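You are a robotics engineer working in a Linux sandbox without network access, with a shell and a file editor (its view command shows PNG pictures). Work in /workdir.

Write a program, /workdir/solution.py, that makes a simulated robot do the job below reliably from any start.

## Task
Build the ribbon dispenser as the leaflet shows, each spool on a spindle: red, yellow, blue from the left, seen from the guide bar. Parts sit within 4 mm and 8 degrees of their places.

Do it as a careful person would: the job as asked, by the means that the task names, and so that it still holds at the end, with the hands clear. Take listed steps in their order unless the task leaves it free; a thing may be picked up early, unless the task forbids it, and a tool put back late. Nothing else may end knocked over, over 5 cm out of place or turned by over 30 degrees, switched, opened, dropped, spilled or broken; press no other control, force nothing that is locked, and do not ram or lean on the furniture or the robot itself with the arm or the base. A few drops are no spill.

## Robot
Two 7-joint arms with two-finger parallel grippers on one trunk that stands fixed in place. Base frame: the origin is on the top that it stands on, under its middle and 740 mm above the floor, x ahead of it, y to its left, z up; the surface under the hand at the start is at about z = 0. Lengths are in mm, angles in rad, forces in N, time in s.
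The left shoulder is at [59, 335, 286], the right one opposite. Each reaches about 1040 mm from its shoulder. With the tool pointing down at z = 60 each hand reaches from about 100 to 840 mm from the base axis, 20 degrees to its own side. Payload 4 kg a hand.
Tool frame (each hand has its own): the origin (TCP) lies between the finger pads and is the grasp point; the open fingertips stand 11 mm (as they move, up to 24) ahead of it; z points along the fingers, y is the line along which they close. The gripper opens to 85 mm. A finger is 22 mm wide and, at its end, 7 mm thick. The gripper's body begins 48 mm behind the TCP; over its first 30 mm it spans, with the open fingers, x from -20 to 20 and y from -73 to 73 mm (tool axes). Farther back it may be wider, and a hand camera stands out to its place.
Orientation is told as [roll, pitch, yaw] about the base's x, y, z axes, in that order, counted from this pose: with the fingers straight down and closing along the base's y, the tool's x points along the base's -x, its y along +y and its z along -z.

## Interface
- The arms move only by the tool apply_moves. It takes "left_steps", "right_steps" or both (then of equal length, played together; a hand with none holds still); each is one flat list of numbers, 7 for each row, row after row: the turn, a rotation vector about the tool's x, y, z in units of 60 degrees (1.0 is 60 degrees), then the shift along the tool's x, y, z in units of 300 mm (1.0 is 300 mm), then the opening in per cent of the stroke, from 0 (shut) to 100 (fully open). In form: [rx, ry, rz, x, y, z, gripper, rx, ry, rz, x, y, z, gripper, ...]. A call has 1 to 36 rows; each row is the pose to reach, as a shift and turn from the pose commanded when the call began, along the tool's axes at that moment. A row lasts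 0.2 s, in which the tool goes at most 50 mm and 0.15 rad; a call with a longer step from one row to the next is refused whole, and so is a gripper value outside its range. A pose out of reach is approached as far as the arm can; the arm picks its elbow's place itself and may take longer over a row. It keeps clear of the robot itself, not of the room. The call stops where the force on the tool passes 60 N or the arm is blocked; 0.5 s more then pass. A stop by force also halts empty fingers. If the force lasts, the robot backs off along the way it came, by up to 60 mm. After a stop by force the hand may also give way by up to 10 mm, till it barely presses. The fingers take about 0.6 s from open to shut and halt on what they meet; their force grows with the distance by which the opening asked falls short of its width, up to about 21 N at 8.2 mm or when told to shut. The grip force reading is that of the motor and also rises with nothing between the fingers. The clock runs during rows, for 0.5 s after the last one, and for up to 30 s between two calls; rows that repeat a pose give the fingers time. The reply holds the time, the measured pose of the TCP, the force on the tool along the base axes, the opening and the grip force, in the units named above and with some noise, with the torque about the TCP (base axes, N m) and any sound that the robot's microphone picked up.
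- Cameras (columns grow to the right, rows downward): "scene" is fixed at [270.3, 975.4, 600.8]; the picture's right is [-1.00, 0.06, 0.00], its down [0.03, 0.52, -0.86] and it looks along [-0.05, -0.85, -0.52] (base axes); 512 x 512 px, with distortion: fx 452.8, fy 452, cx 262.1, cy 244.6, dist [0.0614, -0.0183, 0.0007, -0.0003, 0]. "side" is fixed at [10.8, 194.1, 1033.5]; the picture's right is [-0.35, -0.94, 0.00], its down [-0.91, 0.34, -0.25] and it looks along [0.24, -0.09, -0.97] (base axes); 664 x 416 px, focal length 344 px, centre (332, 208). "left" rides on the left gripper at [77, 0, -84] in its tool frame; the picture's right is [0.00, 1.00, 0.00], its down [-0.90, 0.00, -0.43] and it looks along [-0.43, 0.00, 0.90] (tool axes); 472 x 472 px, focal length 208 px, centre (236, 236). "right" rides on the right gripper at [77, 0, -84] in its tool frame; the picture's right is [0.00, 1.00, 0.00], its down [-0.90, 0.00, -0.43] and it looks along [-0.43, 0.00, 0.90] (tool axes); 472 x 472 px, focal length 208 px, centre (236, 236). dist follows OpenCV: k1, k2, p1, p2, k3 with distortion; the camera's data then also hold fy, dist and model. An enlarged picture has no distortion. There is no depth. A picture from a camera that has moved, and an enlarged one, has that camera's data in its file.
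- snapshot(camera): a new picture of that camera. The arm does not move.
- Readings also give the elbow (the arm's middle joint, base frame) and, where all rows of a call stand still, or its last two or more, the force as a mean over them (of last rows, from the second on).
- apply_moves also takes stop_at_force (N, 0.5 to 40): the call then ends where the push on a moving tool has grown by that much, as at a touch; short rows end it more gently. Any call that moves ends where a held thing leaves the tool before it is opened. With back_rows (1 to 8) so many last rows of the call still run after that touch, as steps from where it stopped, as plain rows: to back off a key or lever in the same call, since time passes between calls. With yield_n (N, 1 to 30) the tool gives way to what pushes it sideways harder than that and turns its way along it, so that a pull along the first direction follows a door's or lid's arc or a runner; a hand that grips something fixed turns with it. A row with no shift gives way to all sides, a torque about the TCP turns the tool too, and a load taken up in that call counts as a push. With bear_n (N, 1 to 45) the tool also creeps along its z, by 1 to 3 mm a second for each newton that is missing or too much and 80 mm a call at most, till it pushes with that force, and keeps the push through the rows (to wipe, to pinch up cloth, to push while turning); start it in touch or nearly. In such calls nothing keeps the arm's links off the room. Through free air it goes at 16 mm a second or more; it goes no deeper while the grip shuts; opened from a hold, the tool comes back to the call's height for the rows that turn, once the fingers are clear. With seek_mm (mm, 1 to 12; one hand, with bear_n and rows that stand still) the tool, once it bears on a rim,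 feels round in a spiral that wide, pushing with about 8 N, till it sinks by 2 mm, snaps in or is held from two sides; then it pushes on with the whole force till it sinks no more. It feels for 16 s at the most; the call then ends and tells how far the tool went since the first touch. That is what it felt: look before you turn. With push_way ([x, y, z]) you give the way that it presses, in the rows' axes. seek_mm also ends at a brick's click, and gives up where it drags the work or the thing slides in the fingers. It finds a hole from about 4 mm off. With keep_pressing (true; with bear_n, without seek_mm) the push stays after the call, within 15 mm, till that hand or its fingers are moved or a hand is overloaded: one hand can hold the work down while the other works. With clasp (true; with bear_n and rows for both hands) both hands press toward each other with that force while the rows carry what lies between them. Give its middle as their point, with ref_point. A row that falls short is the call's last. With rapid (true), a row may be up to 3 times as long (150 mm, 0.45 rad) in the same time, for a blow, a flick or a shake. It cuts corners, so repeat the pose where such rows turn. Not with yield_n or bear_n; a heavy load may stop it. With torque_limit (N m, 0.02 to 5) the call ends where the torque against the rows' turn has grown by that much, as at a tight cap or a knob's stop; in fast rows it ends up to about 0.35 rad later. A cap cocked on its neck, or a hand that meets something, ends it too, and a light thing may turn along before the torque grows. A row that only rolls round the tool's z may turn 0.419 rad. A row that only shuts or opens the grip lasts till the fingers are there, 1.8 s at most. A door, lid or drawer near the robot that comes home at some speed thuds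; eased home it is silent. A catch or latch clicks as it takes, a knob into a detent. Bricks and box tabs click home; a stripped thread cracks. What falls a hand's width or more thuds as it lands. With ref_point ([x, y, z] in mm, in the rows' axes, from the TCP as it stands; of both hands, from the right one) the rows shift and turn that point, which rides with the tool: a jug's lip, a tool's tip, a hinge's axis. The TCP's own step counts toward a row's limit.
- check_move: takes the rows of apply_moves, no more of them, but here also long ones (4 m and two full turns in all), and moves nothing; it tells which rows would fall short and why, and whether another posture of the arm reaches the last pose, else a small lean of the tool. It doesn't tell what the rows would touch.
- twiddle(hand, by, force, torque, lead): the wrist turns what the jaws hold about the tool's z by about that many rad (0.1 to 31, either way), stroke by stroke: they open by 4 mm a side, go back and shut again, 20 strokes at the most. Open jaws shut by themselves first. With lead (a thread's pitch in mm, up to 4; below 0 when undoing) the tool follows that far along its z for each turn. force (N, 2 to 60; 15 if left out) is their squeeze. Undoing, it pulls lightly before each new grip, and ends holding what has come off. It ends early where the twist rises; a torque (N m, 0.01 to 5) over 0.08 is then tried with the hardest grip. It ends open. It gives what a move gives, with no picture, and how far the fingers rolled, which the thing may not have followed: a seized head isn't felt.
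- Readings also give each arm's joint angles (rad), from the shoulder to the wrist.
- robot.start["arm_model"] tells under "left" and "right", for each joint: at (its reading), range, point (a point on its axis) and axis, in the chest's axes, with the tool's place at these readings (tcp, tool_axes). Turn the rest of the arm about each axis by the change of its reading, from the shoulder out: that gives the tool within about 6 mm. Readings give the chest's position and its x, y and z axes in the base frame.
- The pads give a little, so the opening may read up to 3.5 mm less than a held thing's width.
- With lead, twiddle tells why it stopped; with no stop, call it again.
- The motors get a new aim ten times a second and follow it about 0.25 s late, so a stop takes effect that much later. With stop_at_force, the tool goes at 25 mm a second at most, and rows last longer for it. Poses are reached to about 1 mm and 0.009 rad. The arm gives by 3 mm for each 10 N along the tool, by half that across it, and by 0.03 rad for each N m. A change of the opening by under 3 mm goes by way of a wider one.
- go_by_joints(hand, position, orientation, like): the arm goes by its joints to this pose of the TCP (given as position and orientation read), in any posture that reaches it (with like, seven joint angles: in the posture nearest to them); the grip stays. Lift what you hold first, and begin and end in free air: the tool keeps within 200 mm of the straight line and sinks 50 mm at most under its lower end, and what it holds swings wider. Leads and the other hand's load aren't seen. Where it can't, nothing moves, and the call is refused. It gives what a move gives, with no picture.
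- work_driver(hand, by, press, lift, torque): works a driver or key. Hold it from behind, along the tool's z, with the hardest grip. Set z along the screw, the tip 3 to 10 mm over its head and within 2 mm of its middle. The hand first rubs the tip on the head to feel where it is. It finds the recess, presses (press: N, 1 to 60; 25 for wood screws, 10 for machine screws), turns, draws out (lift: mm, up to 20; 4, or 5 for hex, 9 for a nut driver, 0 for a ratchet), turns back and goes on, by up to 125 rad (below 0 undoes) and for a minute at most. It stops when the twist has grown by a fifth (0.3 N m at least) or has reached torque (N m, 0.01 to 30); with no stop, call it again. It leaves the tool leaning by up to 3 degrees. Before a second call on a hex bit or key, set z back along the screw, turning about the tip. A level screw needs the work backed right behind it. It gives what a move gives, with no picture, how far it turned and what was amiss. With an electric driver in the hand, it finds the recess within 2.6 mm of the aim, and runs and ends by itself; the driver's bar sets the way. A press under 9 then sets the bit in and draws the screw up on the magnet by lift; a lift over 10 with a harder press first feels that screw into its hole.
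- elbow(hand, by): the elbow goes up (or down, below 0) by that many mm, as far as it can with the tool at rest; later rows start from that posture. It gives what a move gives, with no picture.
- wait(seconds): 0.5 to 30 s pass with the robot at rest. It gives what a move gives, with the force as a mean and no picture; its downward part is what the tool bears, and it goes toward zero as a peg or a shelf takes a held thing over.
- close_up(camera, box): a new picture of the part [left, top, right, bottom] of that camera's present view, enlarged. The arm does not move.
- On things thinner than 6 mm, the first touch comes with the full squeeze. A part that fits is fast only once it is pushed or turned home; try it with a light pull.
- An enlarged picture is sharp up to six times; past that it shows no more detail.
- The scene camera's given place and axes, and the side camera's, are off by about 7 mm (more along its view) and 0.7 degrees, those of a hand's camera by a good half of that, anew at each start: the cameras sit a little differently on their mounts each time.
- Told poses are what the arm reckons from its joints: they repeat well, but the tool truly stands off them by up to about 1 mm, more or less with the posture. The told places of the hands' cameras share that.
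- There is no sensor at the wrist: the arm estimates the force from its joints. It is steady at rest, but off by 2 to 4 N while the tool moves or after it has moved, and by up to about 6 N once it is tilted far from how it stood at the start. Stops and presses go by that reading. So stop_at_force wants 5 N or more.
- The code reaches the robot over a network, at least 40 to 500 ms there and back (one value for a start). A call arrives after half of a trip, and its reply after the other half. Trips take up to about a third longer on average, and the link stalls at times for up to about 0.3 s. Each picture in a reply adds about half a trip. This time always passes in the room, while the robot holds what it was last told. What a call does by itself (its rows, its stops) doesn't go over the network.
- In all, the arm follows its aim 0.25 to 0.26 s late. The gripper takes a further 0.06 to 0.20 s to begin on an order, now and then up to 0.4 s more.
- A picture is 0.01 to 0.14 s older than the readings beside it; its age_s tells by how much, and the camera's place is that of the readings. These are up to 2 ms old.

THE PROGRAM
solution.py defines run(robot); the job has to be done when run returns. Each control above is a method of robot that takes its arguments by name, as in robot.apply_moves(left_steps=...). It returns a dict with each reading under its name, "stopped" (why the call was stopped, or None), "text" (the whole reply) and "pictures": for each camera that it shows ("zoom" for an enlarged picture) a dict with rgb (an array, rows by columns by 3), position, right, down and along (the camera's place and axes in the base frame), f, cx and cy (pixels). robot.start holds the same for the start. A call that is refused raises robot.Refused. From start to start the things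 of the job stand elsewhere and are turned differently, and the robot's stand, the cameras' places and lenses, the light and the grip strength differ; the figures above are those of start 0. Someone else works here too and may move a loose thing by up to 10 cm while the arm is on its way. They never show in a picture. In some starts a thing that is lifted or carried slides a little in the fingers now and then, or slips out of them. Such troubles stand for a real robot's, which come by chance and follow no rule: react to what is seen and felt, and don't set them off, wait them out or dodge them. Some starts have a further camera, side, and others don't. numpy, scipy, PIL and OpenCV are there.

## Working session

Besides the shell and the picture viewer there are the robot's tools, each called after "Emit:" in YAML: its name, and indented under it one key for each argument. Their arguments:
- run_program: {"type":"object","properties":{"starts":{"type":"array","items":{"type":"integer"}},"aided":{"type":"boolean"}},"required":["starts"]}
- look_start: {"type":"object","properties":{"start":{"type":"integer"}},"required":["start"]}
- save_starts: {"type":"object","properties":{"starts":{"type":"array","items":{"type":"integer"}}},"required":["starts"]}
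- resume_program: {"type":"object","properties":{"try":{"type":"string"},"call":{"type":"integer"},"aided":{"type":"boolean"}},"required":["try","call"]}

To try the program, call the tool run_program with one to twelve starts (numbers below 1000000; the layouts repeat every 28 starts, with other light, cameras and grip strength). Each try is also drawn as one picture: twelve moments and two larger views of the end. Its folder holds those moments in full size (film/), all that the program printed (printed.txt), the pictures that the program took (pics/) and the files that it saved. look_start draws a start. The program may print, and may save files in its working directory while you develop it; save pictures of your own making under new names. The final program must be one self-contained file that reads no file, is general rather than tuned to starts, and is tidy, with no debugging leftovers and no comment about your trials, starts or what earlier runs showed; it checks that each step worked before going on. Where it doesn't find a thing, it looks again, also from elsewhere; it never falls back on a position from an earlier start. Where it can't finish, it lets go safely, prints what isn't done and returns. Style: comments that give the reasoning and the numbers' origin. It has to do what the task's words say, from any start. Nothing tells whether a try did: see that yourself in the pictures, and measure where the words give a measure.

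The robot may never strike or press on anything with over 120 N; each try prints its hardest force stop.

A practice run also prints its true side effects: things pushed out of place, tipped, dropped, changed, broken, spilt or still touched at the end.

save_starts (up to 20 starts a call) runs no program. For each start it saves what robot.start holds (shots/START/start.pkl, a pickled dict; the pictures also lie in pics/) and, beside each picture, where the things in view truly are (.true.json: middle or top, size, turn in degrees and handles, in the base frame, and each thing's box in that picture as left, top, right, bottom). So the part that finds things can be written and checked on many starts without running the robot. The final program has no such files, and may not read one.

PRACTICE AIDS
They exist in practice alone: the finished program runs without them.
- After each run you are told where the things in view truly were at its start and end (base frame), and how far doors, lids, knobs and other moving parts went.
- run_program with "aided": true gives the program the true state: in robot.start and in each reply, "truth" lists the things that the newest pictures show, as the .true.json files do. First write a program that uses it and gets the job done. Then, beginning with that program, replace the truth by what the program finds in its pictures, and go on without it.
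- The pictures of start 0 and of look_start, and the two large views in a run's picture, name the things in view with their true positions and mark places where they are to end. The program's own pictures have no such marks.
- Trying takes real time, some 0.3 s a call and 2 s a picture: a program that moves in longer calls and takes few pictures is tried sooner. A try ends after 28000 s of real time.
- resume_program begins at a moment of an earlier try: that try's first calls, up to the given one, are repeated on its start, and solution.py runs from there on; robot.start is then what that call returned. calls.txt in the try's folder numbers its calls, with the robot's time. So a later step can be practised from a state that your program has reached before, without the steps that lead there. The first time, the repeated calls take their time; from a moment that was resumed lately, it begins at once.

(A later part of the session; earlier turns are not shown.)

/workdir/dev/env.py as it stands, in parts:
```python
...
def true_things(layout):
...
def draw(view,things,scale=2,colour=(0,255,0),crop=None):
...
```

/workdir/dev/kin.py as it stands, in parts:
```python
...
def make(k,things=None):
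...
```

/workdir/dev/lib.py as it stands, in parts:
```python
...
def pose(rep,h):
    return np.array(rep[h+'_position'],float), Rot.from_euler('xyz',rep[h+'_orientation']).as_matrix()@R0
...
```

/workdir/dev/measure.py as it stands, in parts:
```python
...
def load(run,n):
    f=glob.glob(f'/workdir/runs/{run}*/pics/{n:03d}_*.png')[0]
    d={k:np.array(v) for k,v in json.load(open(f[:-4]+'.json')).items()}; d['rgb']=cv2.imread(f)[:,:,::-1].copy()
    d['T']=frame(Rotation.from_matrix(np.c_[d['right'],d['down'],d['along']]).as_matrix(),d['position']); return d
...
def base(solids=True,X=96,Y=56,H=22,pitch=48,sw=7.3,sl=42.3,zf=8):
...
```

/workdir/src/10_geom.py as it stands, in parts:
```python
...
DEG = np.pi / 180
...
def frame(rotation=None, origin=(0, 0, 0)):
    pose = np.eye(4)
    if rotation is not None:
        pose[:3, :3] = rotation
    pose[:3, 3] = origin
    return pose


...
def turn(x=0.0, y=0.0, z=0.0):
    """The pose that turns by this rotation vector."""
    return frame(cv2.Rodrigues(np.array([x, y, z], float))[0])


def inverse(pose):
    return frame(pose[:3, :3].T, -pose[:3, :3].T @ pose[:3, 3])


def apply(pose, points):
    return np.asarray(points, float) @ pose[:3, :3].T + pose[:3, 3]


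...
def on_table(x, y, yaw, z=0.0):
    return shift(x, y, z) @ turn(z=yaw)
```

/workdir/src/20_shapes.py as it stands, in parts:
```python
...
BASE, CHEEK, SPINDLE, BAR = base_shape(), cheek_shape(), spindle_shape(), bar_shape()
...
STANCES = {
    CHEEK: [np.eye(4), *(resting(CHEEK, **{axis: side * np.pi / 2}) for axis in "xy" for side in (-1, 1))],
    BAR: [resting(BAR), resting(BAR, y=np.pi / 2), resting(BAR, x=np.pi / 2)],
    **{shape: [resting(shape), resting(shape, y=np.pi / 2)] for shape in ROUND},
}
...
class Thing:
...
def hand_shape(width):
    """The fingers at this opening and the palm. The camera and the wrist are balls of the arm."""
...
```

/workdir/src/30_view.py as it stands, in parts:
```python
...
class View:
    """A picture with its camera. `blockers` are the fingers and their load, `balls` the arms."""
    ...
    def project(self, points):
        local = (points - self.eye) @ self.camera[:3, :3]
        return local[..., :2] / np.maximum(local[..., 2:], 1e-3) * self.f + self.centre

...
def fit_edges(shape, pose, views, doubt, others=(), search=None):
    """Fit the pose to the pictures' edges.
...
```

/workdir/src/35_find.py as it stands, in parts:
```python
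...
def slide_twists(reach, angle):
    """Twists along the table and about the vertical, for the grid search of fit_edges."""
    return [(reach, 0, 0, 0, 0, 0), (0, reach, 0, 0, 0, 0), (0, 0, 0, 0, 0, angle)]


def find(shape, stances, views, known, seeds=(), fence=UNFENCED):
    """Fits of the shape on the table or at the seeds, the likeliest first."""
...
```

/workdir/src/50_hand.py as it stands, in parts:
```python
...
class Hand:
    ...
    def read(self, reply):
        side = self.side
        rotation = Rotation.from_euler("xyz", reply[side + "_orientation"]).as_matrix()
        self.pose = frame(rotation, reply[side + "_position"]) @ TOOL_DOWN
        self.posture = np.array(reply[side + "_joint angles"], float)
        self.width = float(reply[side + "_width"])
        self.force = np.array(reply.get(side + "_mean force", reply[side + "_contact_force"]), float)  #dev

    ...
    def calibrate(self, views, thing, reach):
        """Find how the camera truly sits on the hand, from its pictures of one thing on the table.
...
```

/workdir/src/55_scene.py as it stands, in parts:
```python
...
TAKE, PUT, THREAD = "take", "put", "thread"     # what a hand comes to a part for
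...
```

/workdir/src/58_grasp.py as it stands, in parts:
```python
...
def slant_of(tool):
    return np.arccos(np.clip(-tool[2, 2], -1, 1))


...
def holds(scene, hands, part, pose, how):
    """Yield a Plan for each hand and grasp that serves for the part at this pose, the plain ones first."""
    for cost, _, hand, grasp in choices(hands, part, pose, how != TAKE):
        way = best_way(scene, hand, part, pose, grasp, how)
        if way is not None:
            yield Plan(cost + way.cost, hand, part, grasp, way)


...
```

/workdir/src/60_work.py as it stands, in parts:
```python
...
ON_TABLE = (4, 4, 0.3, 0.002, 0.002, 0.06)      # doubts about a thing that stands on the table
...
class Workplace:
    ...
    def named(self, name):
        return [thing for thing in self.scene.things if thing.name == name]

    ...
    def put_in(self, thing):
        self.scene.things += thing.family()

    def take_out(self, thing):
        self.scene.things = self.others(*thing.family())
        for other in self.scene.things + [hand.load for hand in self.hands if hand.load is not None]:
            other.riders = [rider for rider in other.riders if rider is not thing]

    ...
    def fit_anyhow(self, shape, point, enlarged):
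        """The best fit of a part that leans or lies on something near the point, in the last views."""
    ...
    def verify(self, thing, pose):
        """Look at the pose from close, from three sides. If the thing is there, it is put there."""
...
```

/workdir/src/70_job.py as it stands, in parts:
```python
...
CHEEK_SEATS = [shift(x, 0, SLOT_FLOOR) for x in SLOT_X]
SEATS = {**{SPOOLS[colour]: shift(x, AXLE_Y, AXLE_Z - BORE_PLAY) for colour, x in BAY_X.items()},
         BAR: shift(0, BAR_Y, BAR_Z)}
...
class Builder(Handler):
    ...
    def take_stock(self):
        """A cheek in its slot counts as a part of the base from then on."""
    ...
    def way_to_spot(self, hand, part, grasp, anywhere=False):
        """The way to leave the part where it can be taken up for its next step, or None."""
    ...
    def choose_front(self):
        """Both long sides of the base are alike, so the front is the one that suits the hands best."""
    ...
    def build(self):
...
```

Emit:
run_program:
  starts: [1412,1413,1414,1415,1416,1417,1418,1419]

```text
start 1412: the program ran to its end; ended at 681 s after 344 calls; force stops 0; side effects: none; picture: runs/027_start1412/film.png
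truly, at the start (base frame, mm): dispenser base middle [180.0, 127.0, 11.0], turned 39.0 degrees; dispenser cheek middle [179.0, -89.0, 37.0], turned -75.0 degrees; dispenser cheek middle [288.0, -135.0, 37.0], turned 97.0 degrees; dispenser cheek middle [174.0, -179.0, 37.0], turned -67.0 degrees; dispenser cheek middle [198.0, -297.0, 37.0], turned -128.0 degrees; spool spindle middle [377.0, -167.0, 20.0], turned 159.0 degrees; red ribbon spool middle [248.0, 311.0, 38.0], turned -172.0 degrees; spool spindle middle [418.0, -183.0, 20.0], turned -20.0 degrees; yellow ribbon spool middle [335.0, 323.0, 38.0], turned -172.0 degrees; spool spindle middle [461.0, -199.0, 20.0], turned 160.0 degrees; blue ribbon spool middle [160.0, 299.0, 38.0], turned -172.0 degrees; guide bar middle [408.0, -5.0, 10.0], turned 128.0 degrees; spindle rest middle [419.0, -183.0, 10.0], turned -111.0 degrees; ribbon carton middle [660.0, 500.0, 40.0], turned -87.0 degrees; leaflet middle [631.0, 138.0, 133.0], turned -88.0 degrees; bow carton middle [660.0, -380.0, 55.0], turned -98.0 degrees
truly, at the end (base frame, mm): dispenser base middle [180.0, 127.0, 11.0], turned 39.0 degrees; dispenser cheek middle [198.0, 142.0, 47.0], turned -141.0 degrees; dispenser cheek middle [236.0, 172.0, 47.0], turned -141.0 degrees; dispenser cheek middle [124.0, 81.0, 47.0], turned -141.0 degrees; dispenser cheek middle [161.0, 112.0, 47.0], turned -141.0 degrees; spool spindle middle [224.0, 147.0, 68.0], turned 129.0 degrees; red ribbon spool middle [225.0, 148.0, 67.0], turned 129.0 degrees; spool spindle middle [188.0, 117.0, 68.0], turned 129.0 degrees; yellow ribbon spool middle [188.0, 117.0, 67.0], turned 129.0 degrees; spool spindle middle [150.0, 88.0, 68.0], turned -51.0 degrees;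 blue ribbon spool middle [150.0, 87.0, 67.0], turned 129.0 degrees; guide bar middle [161.0, 151.0, 52.0], turned 39.0 degrees; spool rest middle [246.0, 311.0, 8.0], turned -82.0 degrees; spindle rest middle [418.0, -182.0, 10.0], turned -111.0 degrees
Trouble: the cheek has slid in the fingers.
Trouble: the spindle has slid in the fingers.
The dispenser is built.

start 1413: the program ran to its end; ended at 827 s after 342 calls; force stops 0; side effects: none; picture: runs/027_start1413/film.png
truly, at the start (base frame, mm): dispenser base middle [263.0, 144.0, 11.0], turned 92.0 degrees; dispenser cheek middle [297.0, -14.0, 37.0], turned -80.0 degrees; dispenser cheek middle [245.0, -87.0, 37.0], turned 100.0 degrees; dispenser cheek middle [148.0, -156.0, 37.0], turned -106.0 degrees; dispenser cheek middle [375.0, -149.0, 37.0], turned -71.0 degrees; spool spindle middle [445.0, -85.0, 20.0], turned -148.0 degrees; red ribbon spool middle [347.0, 388.0, 38.0], turned -159.0 degrees; spool spindle middle [482.0, -62.0, 20.0], turned 33.0 degrees; yellow ribbon spool middle [429.0, 420.0, 38.0], turned -159.0 degrees; spool spindle middle [521.0, -37.0, 20.0], turned -147.0 degrees; blue ribbon spool middle [265.0, 356.0, 38.0], turned -159.0 degrees; guide bar middle [402.0, 97.0, 10.0], turned 72.0 degrees; leaflet middle [604.0, 218.0, 133.0], turned -92.0 degrees; spindle rest middle [483.0, -62.0, 10.0], turned -58.0 degrees; spool rest middle [345.0, 387.0, 8.0], turned -69.0 degrees; ribbon carton middle [660.0, 600.0, 40.0], turned -87.0 degrees
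truly, at the end (base frame, mm): dispenser base middle [263.0, 142.0, 11.0], turned 92.0 degrees; dispenser cheek middle [264.0, 118.0, 47.0], turned 92.0 degrees; dispenser cheek middle [261.0, 214.0, 47.0], turned 92.0 degrees; dispenser cheek middle [263.0, 166.0, 47.0], turned 92.0 degrees; dispenser cheek middle [265.0, 70.0, 47.0], turned 92.0 degrees; spool spindle middle [252.0, 94.0, 68.0], turned -178.0 degrees; red ribbon spool middle [252.0, 94.0, 67.0], turned -178.0 degrees; spool spindle middle [251.0, 142.0, 68.0], turned -178.0 degrees; yellow ribbon spool middle [251.0, 142.0, 67.0], turned -178.0 degrees; spool spindle middle [250.0, 190.0, 68.0], turned 2.0 degrees; blue ribbon spool middle [250.0, 190.0, 67.0], turned 2.0 degrees; guide bar middle [294.0, 143.0, 52.0], turned -88.0 degrees; spool rest middle [345.0, 387.0, 8.0], turned -69.0 degrees; spindle rest middle [481.0, -62.0, 10.0], turned -58.0 degrees; leaflet middle [604.0, 218.0, 133.0], turned -92.0 degrees
Trouble: the cheek has slid in the fingers.
Trouble: the spindle has slid in the fingers.
The dispenser is built.

start 1414: the program ran to its end; ended at 1035 s after 459 calls; force stops 0; side effects: none; picture: runs/027_start1414/film.png
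truly, at the start (base frame, mm): dispenser base middle [138.0, 155.0, 11.0], turned 153.0 degrees; dispenser cheek middle [107.0, 24.0, 37.0], turned -108.0 degrees; dispenser cheek middle [256.0, -37.0, 37.0], turned 113.0 degrees; dispenser cheek middle [240.0, -93.0, 37.0], turned -77.0 degrees; dispenser cheek middle [139.0, -89.0, 37.0], turned -109.0 degrees; spool spindle middle [350.0, 3.0, 20.0], turned 146.0 degrees; red ribbon spool middle [179.0, 442.0, 38.0], turned 175.0 degrees; spool spindle middle [386.0, -21.0, 20.0], turned -32.0 degrees; yellow ribbon spool middle [267.0, 434.0, 38.0], turned 175.0 degrees; spool spindle middle [425.0, -46.0, 20.0], turned 148.0 degrees; guide bar middle [293.0, 318.0, 10.0], turned 6.0 degrees; spindle rest middle [387.0, -21.0, 10.0], turned -123.0 degrees; leaflet middle [587.0, 174.0, 133.0], turned -92.0 degrees; ribbon carton middle [610.0, 650.0, 40.0], turned -87.0 degrees; bow carton middle [610.0, -230.0, 55.0], turned -98.0 degrees; spool rest middle [177.0, 442.0, 8.0], turned -95.0 degrees
truly, at the end (base frame, mm): dispenser base middle [138.0, 155.0, 11.0], turned 153.0 degrees; dispenser cheek middle [202.0, 122.0, 47.0], turned 153.0 degrees; dispenser cheek middle [74.0, 188.0, 47.0], turned 153.0 degrees; dispenser cheek middle [117.0, 166.0, 47.0], turned 153.0 degrees; dispenser cheek middle [159.0, 144.0, 47.0], turned 153.0 degrees; spool spindle middle [90.0, 166.0, 68.0], turned 63.0 degrees; red ribbon spool middle [174.0, 123.0, 67.0], turned -117.0 degrees; spool spindle middle [133.0, 144.0, 68.0], turned 63.0 degrees; yellow ribbon spool middle [133.0, 144.0, 67.0], turned 63.0 degrees; spool spindle middle [175.0, 123.0, 68.0], turned 63.0 degrees; blue ribbon spool middle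 [90.0, 166.0, 67.0], turned -117.0 degrees; guide bar middle [311.0, -89.0, 9.0], turned -42.0 degrees; spindle rest middle [387.0, -21.0, 10.0], turned -123.0 degrees; bow carton middle [610.0, -230.0, 55.0], turned -98.0 degrees; leaflet middle [587.0, 174.0, 133.0], turned -92.0 degrees
Trouble: the spindle has slid in the fingers.
Trouble: drawing back: the bar has left the fingers.
Trouble: the bar is not where it should be.
Trouble: the bar is not where it should be.
Not finished, as no hand can bring the bar to its place; not in place: the bar.

start 1415: the program ran to its end; ended at 1082 s after 545 calls; force stops 0; side effects: none; picture: runs/027_start1415/film.png
truly, at the start (base frame, mm): dispenser base middle [303.0, 215.0, 11.0], turned -43.0 degrees; dispenser cheek middle [95.0, 165.0, 37.0], turned -161.0 degrees; dispenser cheek middle [69.0, 77.0, 37.0], turned 35.0 degrees; dispenser cheek middle [156.0, 51.0, 37.0], turned -145.0 degrees; dispenser cheek middle [172.0, -64.0, 37.0], turned -153.0 degrees; spool spindle middle [246.0, 14.0, 20.0], turned 107.0 degrees; red ribbon spool middle [498.0, 382.0, 38.0], turned 152.0 degrees; spool spindle middle [259.0, -28.0, 20.0], turned -71.0 degrees; yellow ribbon spool middle [576.0, 341.0, 38.0], turned 152.0 degrees; spool spindle middle [273.0, -72.0, 20.0], turned 109.0 degrees; blue ribbon spool middle [420.0, 423.0, 38.0], turned 152.0 degrees; guide bar middle [521.0, 182.0, 10.0], turned 41.0 degrees; spool rest middle [496.0, 383.0, 8.0], turned -118.0 degrees; leaflet middle [535.0, -75.0, 133.0], turned -131.0 degrees; spindle rest middle [260.0, -28.0, 10.0], turned -162.0 degrees
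truly, at the end (base frame, mm): dispenser base middle [303.0, 215.0, 11.0], turned -43.0 degrees; dispenser cheek middle [320.0, 199.0, 47.0], turned -43.0 degrees; dispenser cheek middle [355.0, 166.0, 47.0], turned -43.0 degrees; dispenser cheek middle [250.0, 264.0, 47.0], turned -43.0 degrees; dispenser cheek middle [285.0, 232.0, 47.0], turned -43.0 degrees; spool spindle middle [346.0, 191.0, 68.0], turned -133.0 degrees; red ribbon spool middle [276.0, 257.0, 67.0], turned 47.0 degrees; spool spindle middle [276.0, 257.0, 68.0], turned -133.0 degrees; yellow ribbon spool middle [310.0, 225.0, 67.0], turned -133.0 degrees; spool spindle middle [311.0, 224.0, 68.0], turned 47.0 degrees; blue ribbon spool middle [346.0, 191.0, 67.0], turned -133.0 degrees; guide bar middle [282.0, 192.0, 52.0], turned 137.0 degrees; spindle rest middle [260.0, -29.0, 10.0], turned -162.0 degrees; spool rest middle [497.0, 383.0, 8.0], turned -118.0 degrees; leaflet middle [535.0, -75.0, 133.0], turned -131.0 degrees
Trouble: the cheek has slid in the fingers.
Trouble: drawing back: the red spool has left the fingers.
Trouble: the spindle has shifted in the red spool.
Trouble: the spindle is not where it should be.
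Trouble: the spindle does not go into the yellow spool.
Trouble: the yellow spool has slid in the fingers.
Trouble: the spindle has moved.
Trouble: drawing back: the spindle has left the fingers.
Trouble: drawing back: the spindle has left the fingers.
Trouble: the left arm on its way: the spindle has left the fingers.
The dispenser is built.

start 1416: the program ran to its end; ended at 721 s after 381 calls; force stops 0; side effects: none; picture: runs/027_start1416/film.png
truly, at the start (base frame, mm): dispenser base middle [276.0, -269.0, 11.0], turned -52.0 degrees; dispenser cheek middle [440.0, -322.0, 37.0], turned -63.0 degrees; dispenser cheek middle [421.0, -436.0, 37.0], turned 128.0 degrees; dispenser cheek middle [465.0, -476.0, 37.0], turned -46.0 degrees; dispenser cheek middle [601.0, -415.0, 37.0], turned -68.0 degrees; spool spindle middle [518.0, -333.0, 20.0], turned -142.0 degrees; red ribbon spool middle [134.0, -61.0, 38.0], turned -153.0 degrees; spool spindle middle [553.0, -306.0, 20.0], turned 39.0 degrees; yellow ribbon spool middle [212.0, -20.0, 38.0], turned -153.0 degrees; spool spindle middle [589.0, -277.0, 20.0], turned -141.0 degrees; blue ribbon spool middle [56.0, -101.0, 38.0], turned -153.0 degrees; guide bar middle [362.0, -145.0, 10.0], turned 136.0 degrees; leaflet middle [484.0, 106.0, 133.0], turned -39.0 degrees; spindle rest middle [553.0, -305.0, 10.0], turned -52.0 degrees
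truly, at the end (base frame, mm): dispenser base middle [276.0, -269.0, 11.0], turned -52.0 degrees; dispenser cheek middle [232.0, -212.0, 47.0], turned -52.0 degrees; dispenser cheek middle [290.0, -288.0, 47.0], turned -52.0 degrees; dispenser cheek middle [261.0, -250.0, 47.0], turned -52.0 degrees; dispenser cheek middle [320.0, -327.0, 47.0], turned -52.0 degrees; spool spindle middle [256.0, -224.0, 68.0], turned -142.0 degrees; red ribbon spool middle [256.0, -224.0, 67.0], turned -142.0 degrees; spool spindle middle [314.0, -300.0, 68.0], turned 37.0 degrees; yellow ribbon spool middle [285.0, -261.0, 67.0], turned -142.0 degrees; spool spindle middle [285.0, -261.0, 68.0], turned -142.0 degrees; blue ribbon spool middle [314.0, -299.0, 67.0], turned -143.0 degrees; guide bar middle [251.0, -289.0, 52.0], turned -52.0 degrees; spool rest middle [132.0, -62.0, 8.0], turned -63.0 degrees; spindle rest middle [553.0, -305.0, 10.0], turned -52.0 degrees; leaflet middle [484.0, 106.0, 133.0], turned -39.0 degrees
Trouble: the right arm on its way: the cheek has left the fingers.
Trouble: drawing back: the spindle has left the fingers.
The dispenser is built.

start 1417: the program ran to its end; ended at 627 s after 335 calls; force stops 0; side effects: none; picture: runs/027_start1417/film.png
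truly, at the start (base frame, mm): dispenser base middle [223.0, 233.0, 11.0], turned -28.0 degrees; dispenser cheek middle [180.0, 89.0, 37.0], turned -114.0 degrees; dispenser cheek middle [150.0, 35.0, 37.0], turned 66.0 degrees; dispenser cheek middle [100.0, 8.0, 37.0], turned -147.0 degrees; dispenser cheek middle [109.0, -142.0, 37.0], turned -106.0 degrees; spool spindle middle [240.0, 25.0, 20.0], turned 145.0 degrees; red ribbon spool middle [363.0, 354.0, 38.0], turned 156.0 degrees; spool spindle middle [276.0, 0.0, 20.0], turned -34.0 degrees; yellow ribbon spool middle [443.0, 318.0, 38.0], turned 156.0 degrees; spool spindle middle [314.0, -26.0, 20.0], turned 146.0 degrees; blue ribbon spool middle [282.0, 391.0, 38.0], turned 156.0 degrees; guide bar middle [388.0, 93.0, 10.0], turned -127.0 degrees; leaflet middle [560.0, 12.0, 133.0], turned -138.0 degrees; spindle rest middle [277.0, 0.0, 10.0], turned -125.0 degrees; spool rest middle [361.0, 355.0, 8.0], turned -114.0 degrees
truly, at the end (base frame, mm): dispenser base middle [223.0, 233.0, 11.0], turned -28.0 degrees; dispenser cheek middle [202.0, 244.0, 47.0], turned 152.0 degrees; dispenser cheek middle [244.0, 221.0, 47.0], turned 152.0 degrees; dispenser cheek middle [286.0, 199.0, 47.0], turned 152.0 degrees; dispenser cheek middle [160.0, 267.0, 47.0], turned 152.0 degrees; spool spindle middle [175.0, 245.0, 68.0], turned 62.0 degrees; red ribbon spool middle [259.0, 199.0, 67.0], turned -118.0 degrees; spool spindle middle [218.0, 223.0, 68.0], turned 62.0 degrees; yellow ribbon spool middle [218.0, 222.0, 67.0], turned 62.0 degrees; spool spindle middle [259.0, 199.0, 68.0], turned -118.0 degrees; blue ribbon spool middle [174.0, 245.0, 67.0], turned 61.0 degrees; guide bar middle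 [238.0, 261.0, 52.0], turned -28.0 degrees; spool rest middle [361.0, 355.0, 8.0], turned -114.0 degrees; spindle rest middle [277.0, 0.0, 10.0], turned -125.0 degrees; leaflet middle [560.0, 12.0, 133.0], turned -138.0 degrees
The dispenser is built.

start 1418: the program ran to its end; ended at 772 s after 362 calls; force stops 0; side effects: none; picture: runs/027_start1418/film.png
truly, at the start (base frame, mm): dispenser base middle [276.0, 38.0, 11.0], turned 25.0 degrees; dispenser cheek middle [168.0, -143.0, 37.0], turned -105.0 degrees; dispenser cheek middle [144.0, -195.0, 37.0], turned 76.0 degrees; dispenser cheek middle [380.0, -211.0, 37.0], turned -123.0 degrees; dispenser cheek middle [235.0, -331.0, 37.0], turned -108.0 degrees; spool spindle middle [360.0, -125.0, 20.0], turned 170.0 degrees; red ribbon spool middle [266.0, 212.0, 38.0], turned -173.0 degrees; spool spindle middle [403.0, -133.0, 20.0], turned -9.0 degrees; yellow ribbon spool middle [354.0, 222.0, 38.0], turned -173.0 degrees; spool spindle middle [449.0, -140.0, 20.0], turned 171.0 degrees; blue ribbon spool middle [179.0, 201.0, 38.0], turned -173.0 degrees; guide bar middle [418.0, 89.0, 10.0], turned 94.0 degrees; leaflet middle [591.0, 53.0, 133.0], turned -91.0 degrees; spindle rest middle [404.0, -133.0, 10.0], turned -100.0 degrees; bow carton middle [660.0, -380.0, 55.0], turned -98.0 degrees; spool rest middle [264.0, 212.0, 8.0], turned -83.0 degrees
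truly, at the end (base frame, mm): dispenser base middle [276.0, 38.0, 11.0], turned 25.0 degrees; dispenser cheek middle [254.0, 28.0, 47.0], turned -155.0 degrees; dispenser cheek middle [211.0, 8.0, 47.0], turned -155.0 degrees; dispenser cheek middle [341.0, 68.0, 47.0], turned -155.0 degrees; dispenser cheek middle [298.0, 48.0, 47.0], turned -155.0 degrees; spool spindle middle [324.0, 47.0, 68.0], turned -65.0 degrees; red ribbon spool middle [323.0, 47.0, 67.0], turned -66.0 degrees; spool spindle middle [282.0, 27.0, 68.0], turned 115.0 degrees; yellow ribbon spool middle [281.0, 27.0, 67.0], turned 115.0 degrees; spool spindle middle [238.0, 7.0, 68.0], turned 115.0 degrees; blue ribbon spool middle [237.0, 6.0, 67.0], turned 115.0 degrees; guide bar middle [263.0, 66.0, 52.0], turned -155.0 degrees; spool rest middle [264.0, 212.0, 8.0], turned -83.0 degrees; spindle rest middle [404.0, -133.0, 10.0], turned -100.0 degrees; leaflet middle [591.0, 53.0, 133.0], turned -91.0 degrees
Trouble: coming down: the cheek has left the fingers.
Trouble: the cheek has slid in the fingers.
Trouble: the blue spool is not where it should be.
The dispenser is built.

start 1419: the program ran to its end; ended at 632 s after 356 calls; force stops 0; side effects: none; picture: runs/027_start1419/film.png
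truly, at the start (base frame, mm): dispenser base middle [194.0, 113.0, 11.0], turned 158.0 degrees; dispenser cheek middle [221.0, -30.0, 37.0], turned -87.0 degrees; dispenser cheek middle [282.0, -91.0, 37.0], turned 74.0 degrees; dispenser cheek middle [165.0, -96.0, 37.0], turned -67.0 degrees; dispenser cheek middle [164.0, -196.0, 37.0], turned -58.0 degrees; spool spindle middle [349.0, 34.0, 20.0], turned 162.0 degrees; red ribbon spool middle [259.0, 263.0, 38.0], turned 175.0 degrees; spool spindle middle [390.0, 21.0, 20.0], turned -16.0 degrees; yellow ribbon spool middle [347.0, 256.0, 38.0], turned 175.0 degrees; spool spindle middle [435.0, 7.0, 20.0], turned 164.0 degrees; blue ribbon spool middle [171.0, 270.0, 38.0], turned 175.0 degrees; guide bar middle [413.0, 265.0, 10.0], turned 92.0 degrees; spindle rest middle [391.0, 21.0, 10.0], turned -107.0 degrees; leaflet middle [612.0, 94.0, 133.0], turned -91.0 degrees; spool rest middle [257.0, 263.0, 8.0], turned -95.0 degrees
truly, at the end (base frame, mm): dispenser base middle [194.0, 113.0, 11.0], turned 158.0 degrees; dispenser cheek middle [127.0, 140.0, 47.0], turned -22.0 degrees; dispenser cheek middle [172.0, 122.0, 47.0], turned -22.0 degrees; dispenser cheek middle [216.0, 104.0, 47.0], turned -23.0 degrees; dispenser cheek middle [260.0, 85.0, 47.0], turned -22.0 degrees; spool spindle middle [243.0, 105.0, 68.0], turned 67.0 degrees; red ribbon spool middle [154.0, 143.0, 67.0], turned -112.0 degrees; spool spindle middle [198.0, 124.0, 68.0], turned 67.0 degrees; yellow ribbon spool middle [198.0, 124.0, 67.0], turned 67.0 degrees; spool spindle middle [154.0, 143.0, 68.0], turned -112.0 degrees; blue ribbon spool middle [242.0, 105.0, 67.0], turned 67.0 degrees; guide bar middle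 [182.0, 84.0, 52.0], turned 158.0 degrees; spool rest middle [257.0, 263.0, 8.0], turned -95.0 degrees; spindle rest middle [391.0, 21.0, 10.0], turned -107.0 degrees; leaflet middle [612.0, 94.0, 133.0], turned -91.0 degrees
Trouble: the cheek does not go into its place.
Trouble: the cheek has slid in the fingers.
The dispenser is built.
```

```bash
cd /workdir; for f in $(grep -l 'the cheek does not go into' runs/02[0-5]_*/notes.txt); do echo $f; grep -B9 -A5 'the cheek does not go into' $f | grep -v 'leg \|load free' | sed -E 's/stopped in row [0-9]+ \((left|right) hand\): (.{30})[^[]*/\2 /' | cut -c1-130 | head -12; done | head -42
```

```text
runs/023_start312/notes.txt
[93] load cheek 0.94 247 [ 0.38 -0.13  0.18  9.72  2.93 -1.83]
[94] measure base 0.92 982 [-0.58  0.16  0.11  0.2  -3.1   1.27]
[96] load cheek 0.94 250 [ 0.07 -0.02  0.04  0.12  1.62 -0.19]
[97] measure base 0.95 858 [-0.13 -0.27 -0.42 -1.67 -0.38  0.76]
[99] lower the force on the tool changed  [-0.29  0.34 10.68] [ 0.6  0.8 -0.2]
[100] load cheek 0.92 249 [ -2.24   0.41  -0.37  -9.32 -46.53   0.99]
[101] seek None [ 0.47 -0.91  4.68] [-0.18 -0.76  8.  ]
[101] TROUBLE the cheek does not go into its place
[107] load cheek 0.85 229 [ -4.24  -0.24  -1.9    6.16 -88.53  -2.44]
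[107] TROUBLE the cheek has slid in the fingers
runs/024_start0/notes.txt
[136] load cheek 0.83 269 [-0.04 -0.03  0.04  1.12  0.44 -0.15]
[137] measure base 0.91 952 [ 0.24  0.09  0.43  0.   -0.78  1.24]
[139] load cheek 0.85 269 [ 0.01  0.   -0.02  0.04 -0.2  -0.  ]
[140] measure base 0.93 834 [-0.19 -0.41 -0.15 -2.57  1.81  2.21]
[142] lower the force on the tool changed  [ 0.04 -0.2  10.41] [-1.4 -1.2  1.5]
[143] load cheek 0.84 257 [ 0.47  0.01  0.05  0.11 12.11 -0.03]
[144] seek it sank and bears again, or is [0.03 3.73 4.21] [-1.99 -2.93  5.55]
[144] TROUBLE the cheek does not go into its place
[153] review spool rest 0.95 574
[153] review base 0.93 1066
```

```bash
cd /workdir; tail -75 runs/027_start1414/calls.txt | awk '{printf "%s:%s ", $1, substr($4,1,5)}'; echo; ls runs/027_start1414/pics | tail -14; python3 - <<'EOF'
import glob,cv2,numpy as np
f=sorted(glob.glob('/workdir/runs/027_start1414/pics/*.png'))
ims=[cv2.resize(cv2.imread(p),(400,400)) for p in f[-6:]]
cv2.imwrite('/tmp/v.png',np.vstack([np.hstack(ims[0::2]),np.hstack(ims[1::2])]))
EOF
```

```text
385:apply 386:close 387:apply 388:close 389:apply 390:apply 391:apply 392:apply 393:close 394:go_by 395:close 396:apply 397:apply 398:apply 399:apply 400:apply 401:apply 402:close 403:go_by 404:apply 405:close 406:apply 407:close 408:apply 409:apply 410:apply 411:apply 412:apply 413:apply 414:go_by 415:apply 416:snaps 417:go_by 418:snaps 419:go_by 420:snaps 421:go_by 422:snaps 423:close 424:go_by 425:snaps 426:close 427:go_by 428:snaps 429:close 430:go_by 431:snaps 432:go_by 433:snaps 434:go_by 435:snaps 436:go_by 437:snaps 438:close 439:go_by 440:snaps 441:close 442:go_by 443:snaps 444:close 445:go_by 446:snaps 447:go_by 448:snaps 449:go_by 450:snaps 451:go_by 452:snaps 453:close 454:go_by 455:snaps 456:close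 457:go_by 458:snaps 459:close 
497_right.json
497_right.png
499_right.json
499_right.png
500_zoom.json
500_zoom.png
502_right.json
502_right.png
503_zoom.json
503_zoom.png
505_right.json
505_right.png
506_zoom.json
506_zoom.png
```

View /tmp/v.png

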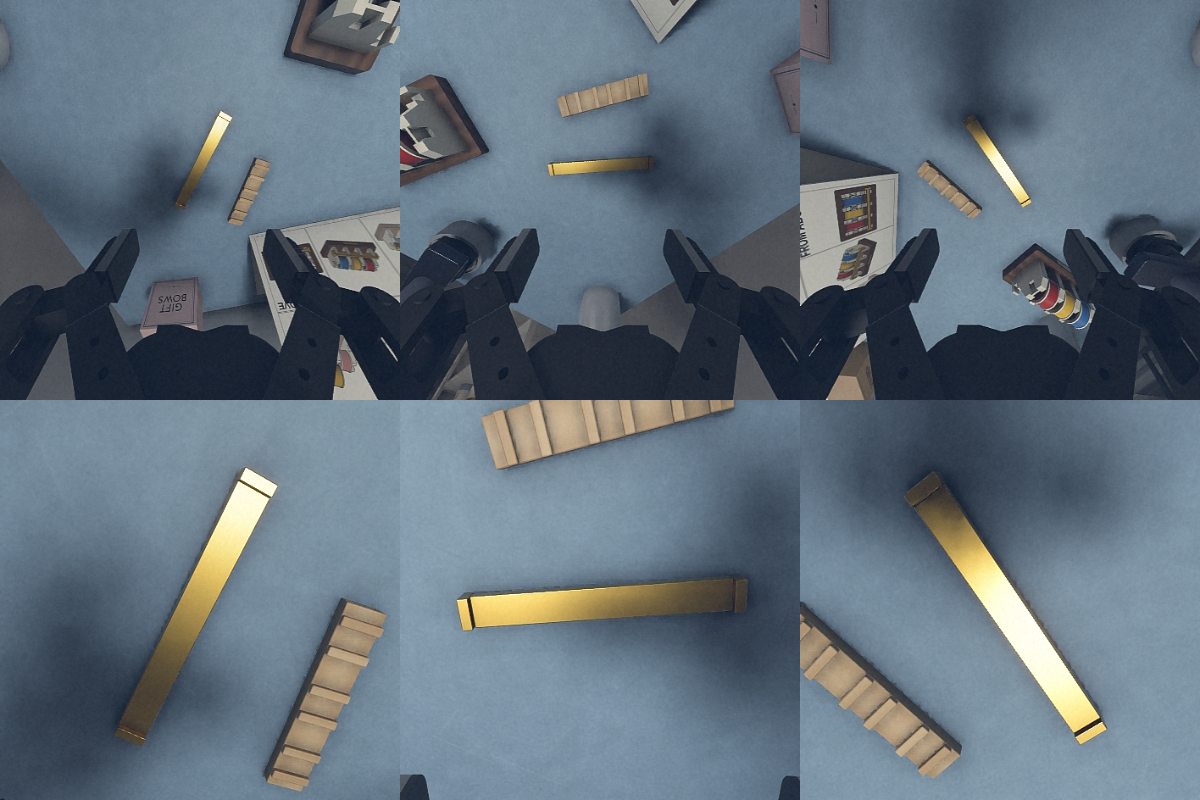

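```bash
cd /workdir; cat dev/kin2.py | head -70
```

```text
# righting test: parts lie in random stances at random free places
src=open('/workdir/dev/kin.py').read().split("if __name__")[0]; exec(src)
VERBOSE[0]=False
def setup(seed):
    r=np.random.default_rng(seed); k=seed%28; T=true_things(k); desc=[]
    names=[['cheek','bar'],['red spool','spindle'],['bar','blue spool'],['cheek','spindle']][seed%4]
    for n in names:
        t=[u for u in T if u.name==n][0]; S=STANCES[t.shape]; lv=[3,4,3,4,1,2][r.integers(6)] if n=='cheek' else len(S)-1
        while True:
            c=T[0].pose[:2,3] if r.random()<.5 else t.pose[:2,3]
            p=on_table(*(c+r.normal(0,90,2)),r.uniform(0,6.28))@S[lv]
            pts=apply(p,t.shape.filling)
            if p[0,3]>60 and min(np.hypot(p[0,3]-59,abs(p[1,3])-335),999)>100 and all(u.distance(pts*(1,1,0)+(0,0,4)).min()>0.5 for u in T+[MAST] if u is not t): break
        t.pose=p; desc.append('%s%d%s'%(n,lv,p[:2,3].round()))
        if n=='spindle': T=[u for u in T if u.name!='spindle' or u is t]+[u for u in T if u.name=='spindle' and u is not t]
    return k,T,desc
for seed in map(int,sys.argv[1:]):
    k,T,desc=setup(seed)
    t=time.process_time(); b=make(k,T); NOTES.clear()
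    try: b.build(); res='ok'
    except Hopeless as e: res='HOPELESS '+str(e)
    print(seed,res,'%.0fs'%(time.process_time()-t),desc,*b.out,[n for n in NOTES if 'TROUBLE' in n][:2],flush=True)
```

```bash
cd /workdir; cat dev/kin.py | head -80
```

```text
# offline planning test: perfect arm, perfect eyes
exec(open('/workdir/dev/env.py').read())
import io,contextlib
class KHand(Hand):
    def follow(s,poses,opening=None,**o):
        s.opening=s.opening if opening is None else float(opening)
        for p in poses:
            sw=np.arange(-60,61,3)*DEG; q,sl=s.arm.solve(np.tile(p,(len(sw),1,1)),sw)
            s.posture=q[np.abs(q-s.posture).max(1).argmin()]
        s.aim=s.pose=poses[-1]
        s.width=s.opening if s.opening>0 else s.expect
        return None
    def swing(s,posture):
        s.posture=posture; s.aim=s.pose=s.arm.tools(posture[None])[0]; s.legs+=1; return None
    legs=0; expect=0
    def look(s,*a,**k): return None
class KB(Builder):
    def measure(s,*a,**k): return True
    def measure_load(s,*a,**k): return True
    def stick_out(s,h,seen): return 0.0
    def centre_spindle(s,plan):
        s.out.append("C%s%.0f(%.1f)"%(plan.hand.side[0].upper(),slant_of(plan.pick.at)/DEG,plan.cost)); plan.hand.expect=43; g=plan.hand.grip; plan.hand.grip=lambda o: g(max(o,43)); Builder.centre_spindle(s,plan); del plan.hand.grip
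    def bare(s,pts): return True
    def take(s,plan):
        plan.hand.expect=plan.grasp.width
        s.out.append('%s%s%.0f(%.1f)'%(plan.part.name[:3],plan.hand.side[0].upper(),slant_of(plan.pick.at)/DEG,plan.cost)); Builder.take(s,plan)
    def set_down(s,hand,way,seen): s.out.append('DOWN%s'%(way.at@hand.load.pose)[:3,3].round()); Builder.set_down(s,hand,way,seen)
    def confirm(s,hand,part,seat):
        part.move_to(min(same_poses(part.shape, s.base.pose @ seat), key=lambda pose: apart(pose, part.pose)[1]))
    def inspect(s): pass
    def look_again(s,near):
        s.out.append('LOOK%s'%[t.name for t in s.missing])
        while s.missing: s.put_in(s.missing.pop())
    def shove(s,plan,d): s.out.append("DRAG" if d else "SHOVE"); Builder.shove(s,plan,d)
    def survey(s): pass
def make(k,things=None):
    st=pickle.load(open(f'/workdir/shots/{k}/start.pkl','rb'))
    b=KB(FakeRobot(st)); b.out=[]
    for h in b.hands: h.__class__=KHand
    b.scene.things=things or true_things(k); b.scene.clutter=CLUTTER_HEIGHT; b.base=b.named('base')[0]
    b.scene.fence=np.array([[-1.,0,-75.]]) if FENCE else b.scene.fence
    b.choose_parks()
    for h in b.hands: h.swing(h.park)
    return b
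FENCE=False
if __name__=='__main__':
    VERBOSE[0]=False
    for k in map(int,sys.argv[1:]):
        t=time.process_time(); b=make(k); NOTES.clear()
        try: b.build(); r='ok'
        except Hopeless as e: r='HOPELESS '+str(e)
        print(k,r,'%.0fs'%(time.process_time()-t),'legs',sum(h.legs for h in b.hands),[n.split()[-1] for n in NOTES if 'front' in n],*b.out,flush=True)
```

```bash
cd /workdir; cat > dev/kin4.py <<'EOF'
# a dispenser that lacks only the bar, which lies on its side: python3 dev/kin4.py seeds...
src=open('/workdir/dev/kin.py').read().split("if __name__")[0]; exec(src)
VERBOSE[0]=False
def almost(k,pose,flip=None):
    T=true_things(k); b=make(k,T)
    b.upper_parts=[b.named(n)[0] for n in ('red spool','yellow spool','blue spool','bar')]
    if flip is None: b.choose_front()
    else: b.base.pose=b.base.pose@turn(z=flip)
    for c,s in zip(b.named('cheek'),CHEEK_SEATS): c.pose=b.base.pose@s
    for sp,p in zip(b.named('spindle'),b.upper_parts): p.pose=b.base.pose@SEATS[p.shape]; sp.pose=p.pose
    b.upper_parts[3].pose=pose; b.take_stock(); b.choose_front=lambda:None
    return b
EOF
cat > /tmp/q.py <<'EOF'
exec(open('/workdir/dev/kin4.py').read())
b=almost(14,on_table(311,-89,-42*DEG)@STANCES[BAR][2],0)
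bar=b.upper_parts[3]
for p in holds(b.scene,b.hands,bar,bar.pose,TAKE):
    print(p.hand.side,round(p.cost,2),p.grasp.plain,p.grasp.level,p.grasp.width,round(slant_of(p.pick.at)/DEG),bool(b.way_to_spot(p.hand,bar,p.grasp)),bool(b.way_to_spot(p.hand,bar,p.grasp,True)))
try: b.build(); print('ok')
except Hopeless as e: print(e)
print(b.out)
EOF
python3 /tmp/q.py
```

```text
left 9.8 False 1 19.8 36 True True
right 8.83 False 1 19.8 36 True True
left 8.56 False 1 19.8 36 True True
right 8.82 False 1 19.8 36 True True
left 11.45 False 1 19.8 45 True True
right 9.56 False 1 19.8 45 True True
left 10.5 False 1 19.8 45 True True
right 9.6 False 1 19.8 45 True True
left 9.58 False 1 19.8 36 True True
left 10.83 False 1 19.8 36 True True
right 9.57 False 1 19.8 36 True True
right 9.31 False 1 19.8 36 True True
left 11.1 False 1 19.8 36 True True
right 10.67 False 1 19.8 36 True True
right 9.93 False 1 19.8 36 True True
right 10.04 False 1 19.8 45 True True
right 10.31 False 1 19.8 45 True True
left 11.3 False 2 19.8 0 True True
right 11.3 False 2 19.8 0 True True
right 10.57 False 1 19.8 45 True True
right 10.94 False 1 19.8 45 True True
right 10.87 False 1 19.8 54 True True
left 12.05 False 2 19.8 0 True True
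left 12.05 False 2 19.8 0 True True
right 12.05 False 2 19.8 0 True True
right 12.05 False 2 19.8 0 True True
right 11.44 False 1 19.8 54 True True
left 12.68 False 2 19.8 0 True True
left 12.68 False 2 19.8 0 True True
right 12.68 False 2 19.8 0 True True
right 12.68 False 2 19.8 0 True True
ok
['barL36(9.8)', 'DOWN[260.   0.  87.]', 'barL45(6.0)', 'DOWN[260.   0.  10.]', 'barR0(0.9)']
```

```bash
cd /workdir; cat runs/027_start1414/pics/506_zoom.json | head -c 600; echo; ls runs/027_start1414/pics/*.png | xargs -n1 basename | head -34 | tr '\n' ' '; echo; ls runs/027_start1414/pics/*.png | xargs -n1 basename | tail -30 | tr '\n' ' '
```

```text
{"position": [329.7, -163.5, 304.0], "right": [-0.9739, -0.2273, 0.0008], "down": [-0.2048, 0.8792, 0.4302], "along": [-0.0985, 0.4188, -0.9027], "f": 609.5, "cx": 252.1, "cy": 381.1, "age_s": 0.1}
000_left.png 000_right.png 000_scene.png 000_side.png 003_left.png 006_left.png 009_left.png 012_right.png 015_right.png 018_right.png 023_left.png 024_zoom.png 027_left.png 028_zoom.png 031_left.png 032_zoom.png 037_right.png 038_zoom.png 041_right.png 042_zoom.png 045_right.png 046_zoom.png 049_right.png 052_right.png 055_right.png 057_right.png 060_right.png 063_right.png 068_left.png 071_left.png 073_left.png 078_right.png 081_right.png 083_right.png 
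446_zoom.png 450_zoom.png 452_zoom.png 461_right.png 463_right.png 465_right.png 467_right.png 468_zoom.png 470_right.png 471_zoom.png 474_right.png 475_zoom.png 477_right.png 479_right.png 481_right.png 483_right.png 484_zoom.png 486_right.png 487_zoom.png 489_right.png 490_zoom.png 493_right.png 495_right.png 497_right.png 499_right.png 500_zoom.png 502_right.png 503_zoom.png 505_right.png 506_zoom.png xargs: basename: terminated by signal 13
```

```bash
cd /workdir; cat > dev/frompics.py <<'EOF'
# rebuild views from a final-file run's pics/ (no joint readings: the arms are not masked)
import json
def pics_views(run,b):
    P=f'/workdir/runs/{run}/pics'; V={}; side=None
    def pic(f):
        d=json.load(open(f[:-4]+'.json')); d['rgb']=cv2.imread(f)[:,:,::-1]; return d
    for h in b.hands:
        h.told_mount=frame(Rotation.from_matrix(np.transpose([[0,1,0],[-0.9,0,-0.43],[-0.43,0,0.9]])).as_matrix(),(77,0,-84))
    for f in sorted(glob.glob(P+'/*.png')):
        i,n=f.split('/')[-1][:-4].split('_'); i=int(i)
        if i==0: continue
        v=View(pic(f))
        if n!='zoom': side=n
        h=b.hands[side=='right']; v.tool=v.told@inverse(h.mount); v.hand=h; v.kind=n
        v.blockers=[Thing('fingers',hand_shape(85),v.tool)]; V[i]=v
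    return V
EOF
cat > /tmp/q.py <<'EOF'
exec(open('/workdir/dev/kin4.py').read()); exec(open('/workdir/dev/frompics.py').read())
b=almost(14,on_table(311,-89,-42*DEG)@STANCES[BAR][2],0); VERBOSE[0]=True
V=pics_views('027_start1414',b); R=b.hands[1]
base=true_things(14)[0]
whole=[V[i] for i in (12,15,18,37,41,45)]; zoom=[V[i] for i in (38,42,46)]
R.calibrate(whole,base,14); R.calibrate(whole+zoom,base,2)
for v in V.values(): v.camera=v.tool@v.hand.mount
bar=b.upper_parts[3]; b.take_out(bar); true=bar.pose
for w,z in (((467,470,474),(468,471,475)),((483,486,489),(484,487,490)),((499,502,505),(500,503,506))):
    b.views=[V[i] for i in w]; b.look_down_on=lambda *a,**k:[V[i] for i in z]
    fits=find(BAR,STANCES[BAR],b.views,b.scene.things,[],b.scene.fence)
    print([(round(f.support,2),f.pose[:3,3].round(1).tolist(),f.pose[2,:3].round(2).tolist()) for f in fits[:3]])
    print(b.verify(bar,fits[0].pose),bar.pose[:3,3],bar.pose[2,:3])
    b.put_in(bar); print([(p.hand.side,p.grasp.plain,p.grasp.level) for p in itertools.islice(holds(b.scene,b.hands,bar,bar.pose,TAKE),4)]); b.take_out(bar)
EOF
python3 /tmp/q.py | cut -c1-220
```

```text
calibrate right 6 [-0.85  2.03  0.18] [ 1.34 -0.13 -2.94] 1.23
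calibrate right 9 [-0.08 -0.01 -0.05] [ 0.06  0.35 -0.16] 1.41
[(np.float64(0.99), [312.1, -88.8, 8.6], [0.0, 1.0, -0.0]), (np.float64(0.53), [322.6, -78.5, 9.9], [0.0, 0.0, 1.0]), (np.float64(0.37), [422.5, -84.7, 8.9], [0.0, 1.0, -0.0])]
verify bar 0.69 1031 [311.95 -89.51   8.19] [-0.1  -0.73 -0.43  0.66 -0.29  1.74]
anyhow [0.92 0.77 0.92 0.92 0.92 0.92 0.93 0.92] 1120
verify free 0.93 1119 [312.46 -88.92   8.52] [-0.01 -0.99 -0.12]
True [312.46 -88.92   8.52] [-0.01 -0.99 -0.12]
[]
[(np.float64(0.99), [312.2, -88.8, 8.4], [0.0, 1.0, -0.0]), (np.float64(0.5), [322.7, -78.3, 9.9], [-0.0, 0.0, 1.0]), (np.float64(0.37), [421.8, -84.6, 8.7], [-0.0, 1.0, 0.0])]
verify bar 0.72 1022 [312.04 -89.42   8.06] [-0.2  -0.61 -0.33  0.34 -0.73  2.44]
anyhow [0.95 0.93 0.8  0.8  0.94 0.79 0.83 0.79] 1105
verify free 0.95 1105 [312.49 -88.86   8.12] [-0.   -0.99 -0.13]
True [312.49 -88.86   8.12] [-0.   -0.99 -0.13]
[]
[(np.float64(0.99), [312.1, -88.9, 8.5], [0.0, 1.0, -0.0]), (np.float64(0.53), [322.2, -78.1, 9.8], [0.0, 0.0, 1.0]), (np.float64(0.41), [423.8, -86.5, 8.7], [0.0, 1.0, -0.0])]
verify bar 0.74 1019 [312.04 -89.5    8.12] [-0.1  -0.64 -0.38 -0.09 -0.85  2.77]
anyhow [0.81 0.8  0.79 0.73 0.72 0.65 0.6  0.56] 1092
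verify free 0.81 1092 [311.5  -90.09   9.85] [-0.   -0.98  0.22]
True [311.5  -90.09   9.85] [-0.   -0.98  0.22]
[]
```

```bash
cd /workdir; cat >> /tmp/q.py <<'EOF'
Z=[V[i] for i in (468,471,475)]
flat=fit_edges(BAR,fits[0].pose,Z,ON_TABLE,b.scene.things,slide_twists(6,0.07)); b.views=[V[i] for i in (467,470,474)]
free=b.fit_anyhow(BAR,flat.pose[:3,3],Z)
rows=[]
for f in (None,flat,free):
    row=[]
    for v in Z:
        im=draw(v,[Thing('bar',BAR,f.pose)] if f else [],4)
        c=((v.project(apply(flat.pose,(72,0,0)))+.5)*4).astype(int); row.append(cv2.getRectSubPix(im,(300,260),tuple(map(float,c))))
    rows.append(np.hstack(row))
cv2.imwrite('/tmp/v.png',np.vstack(rows))
EOF
python3 /tmp/q.py >/dev/null
```

```text
(no output)
```

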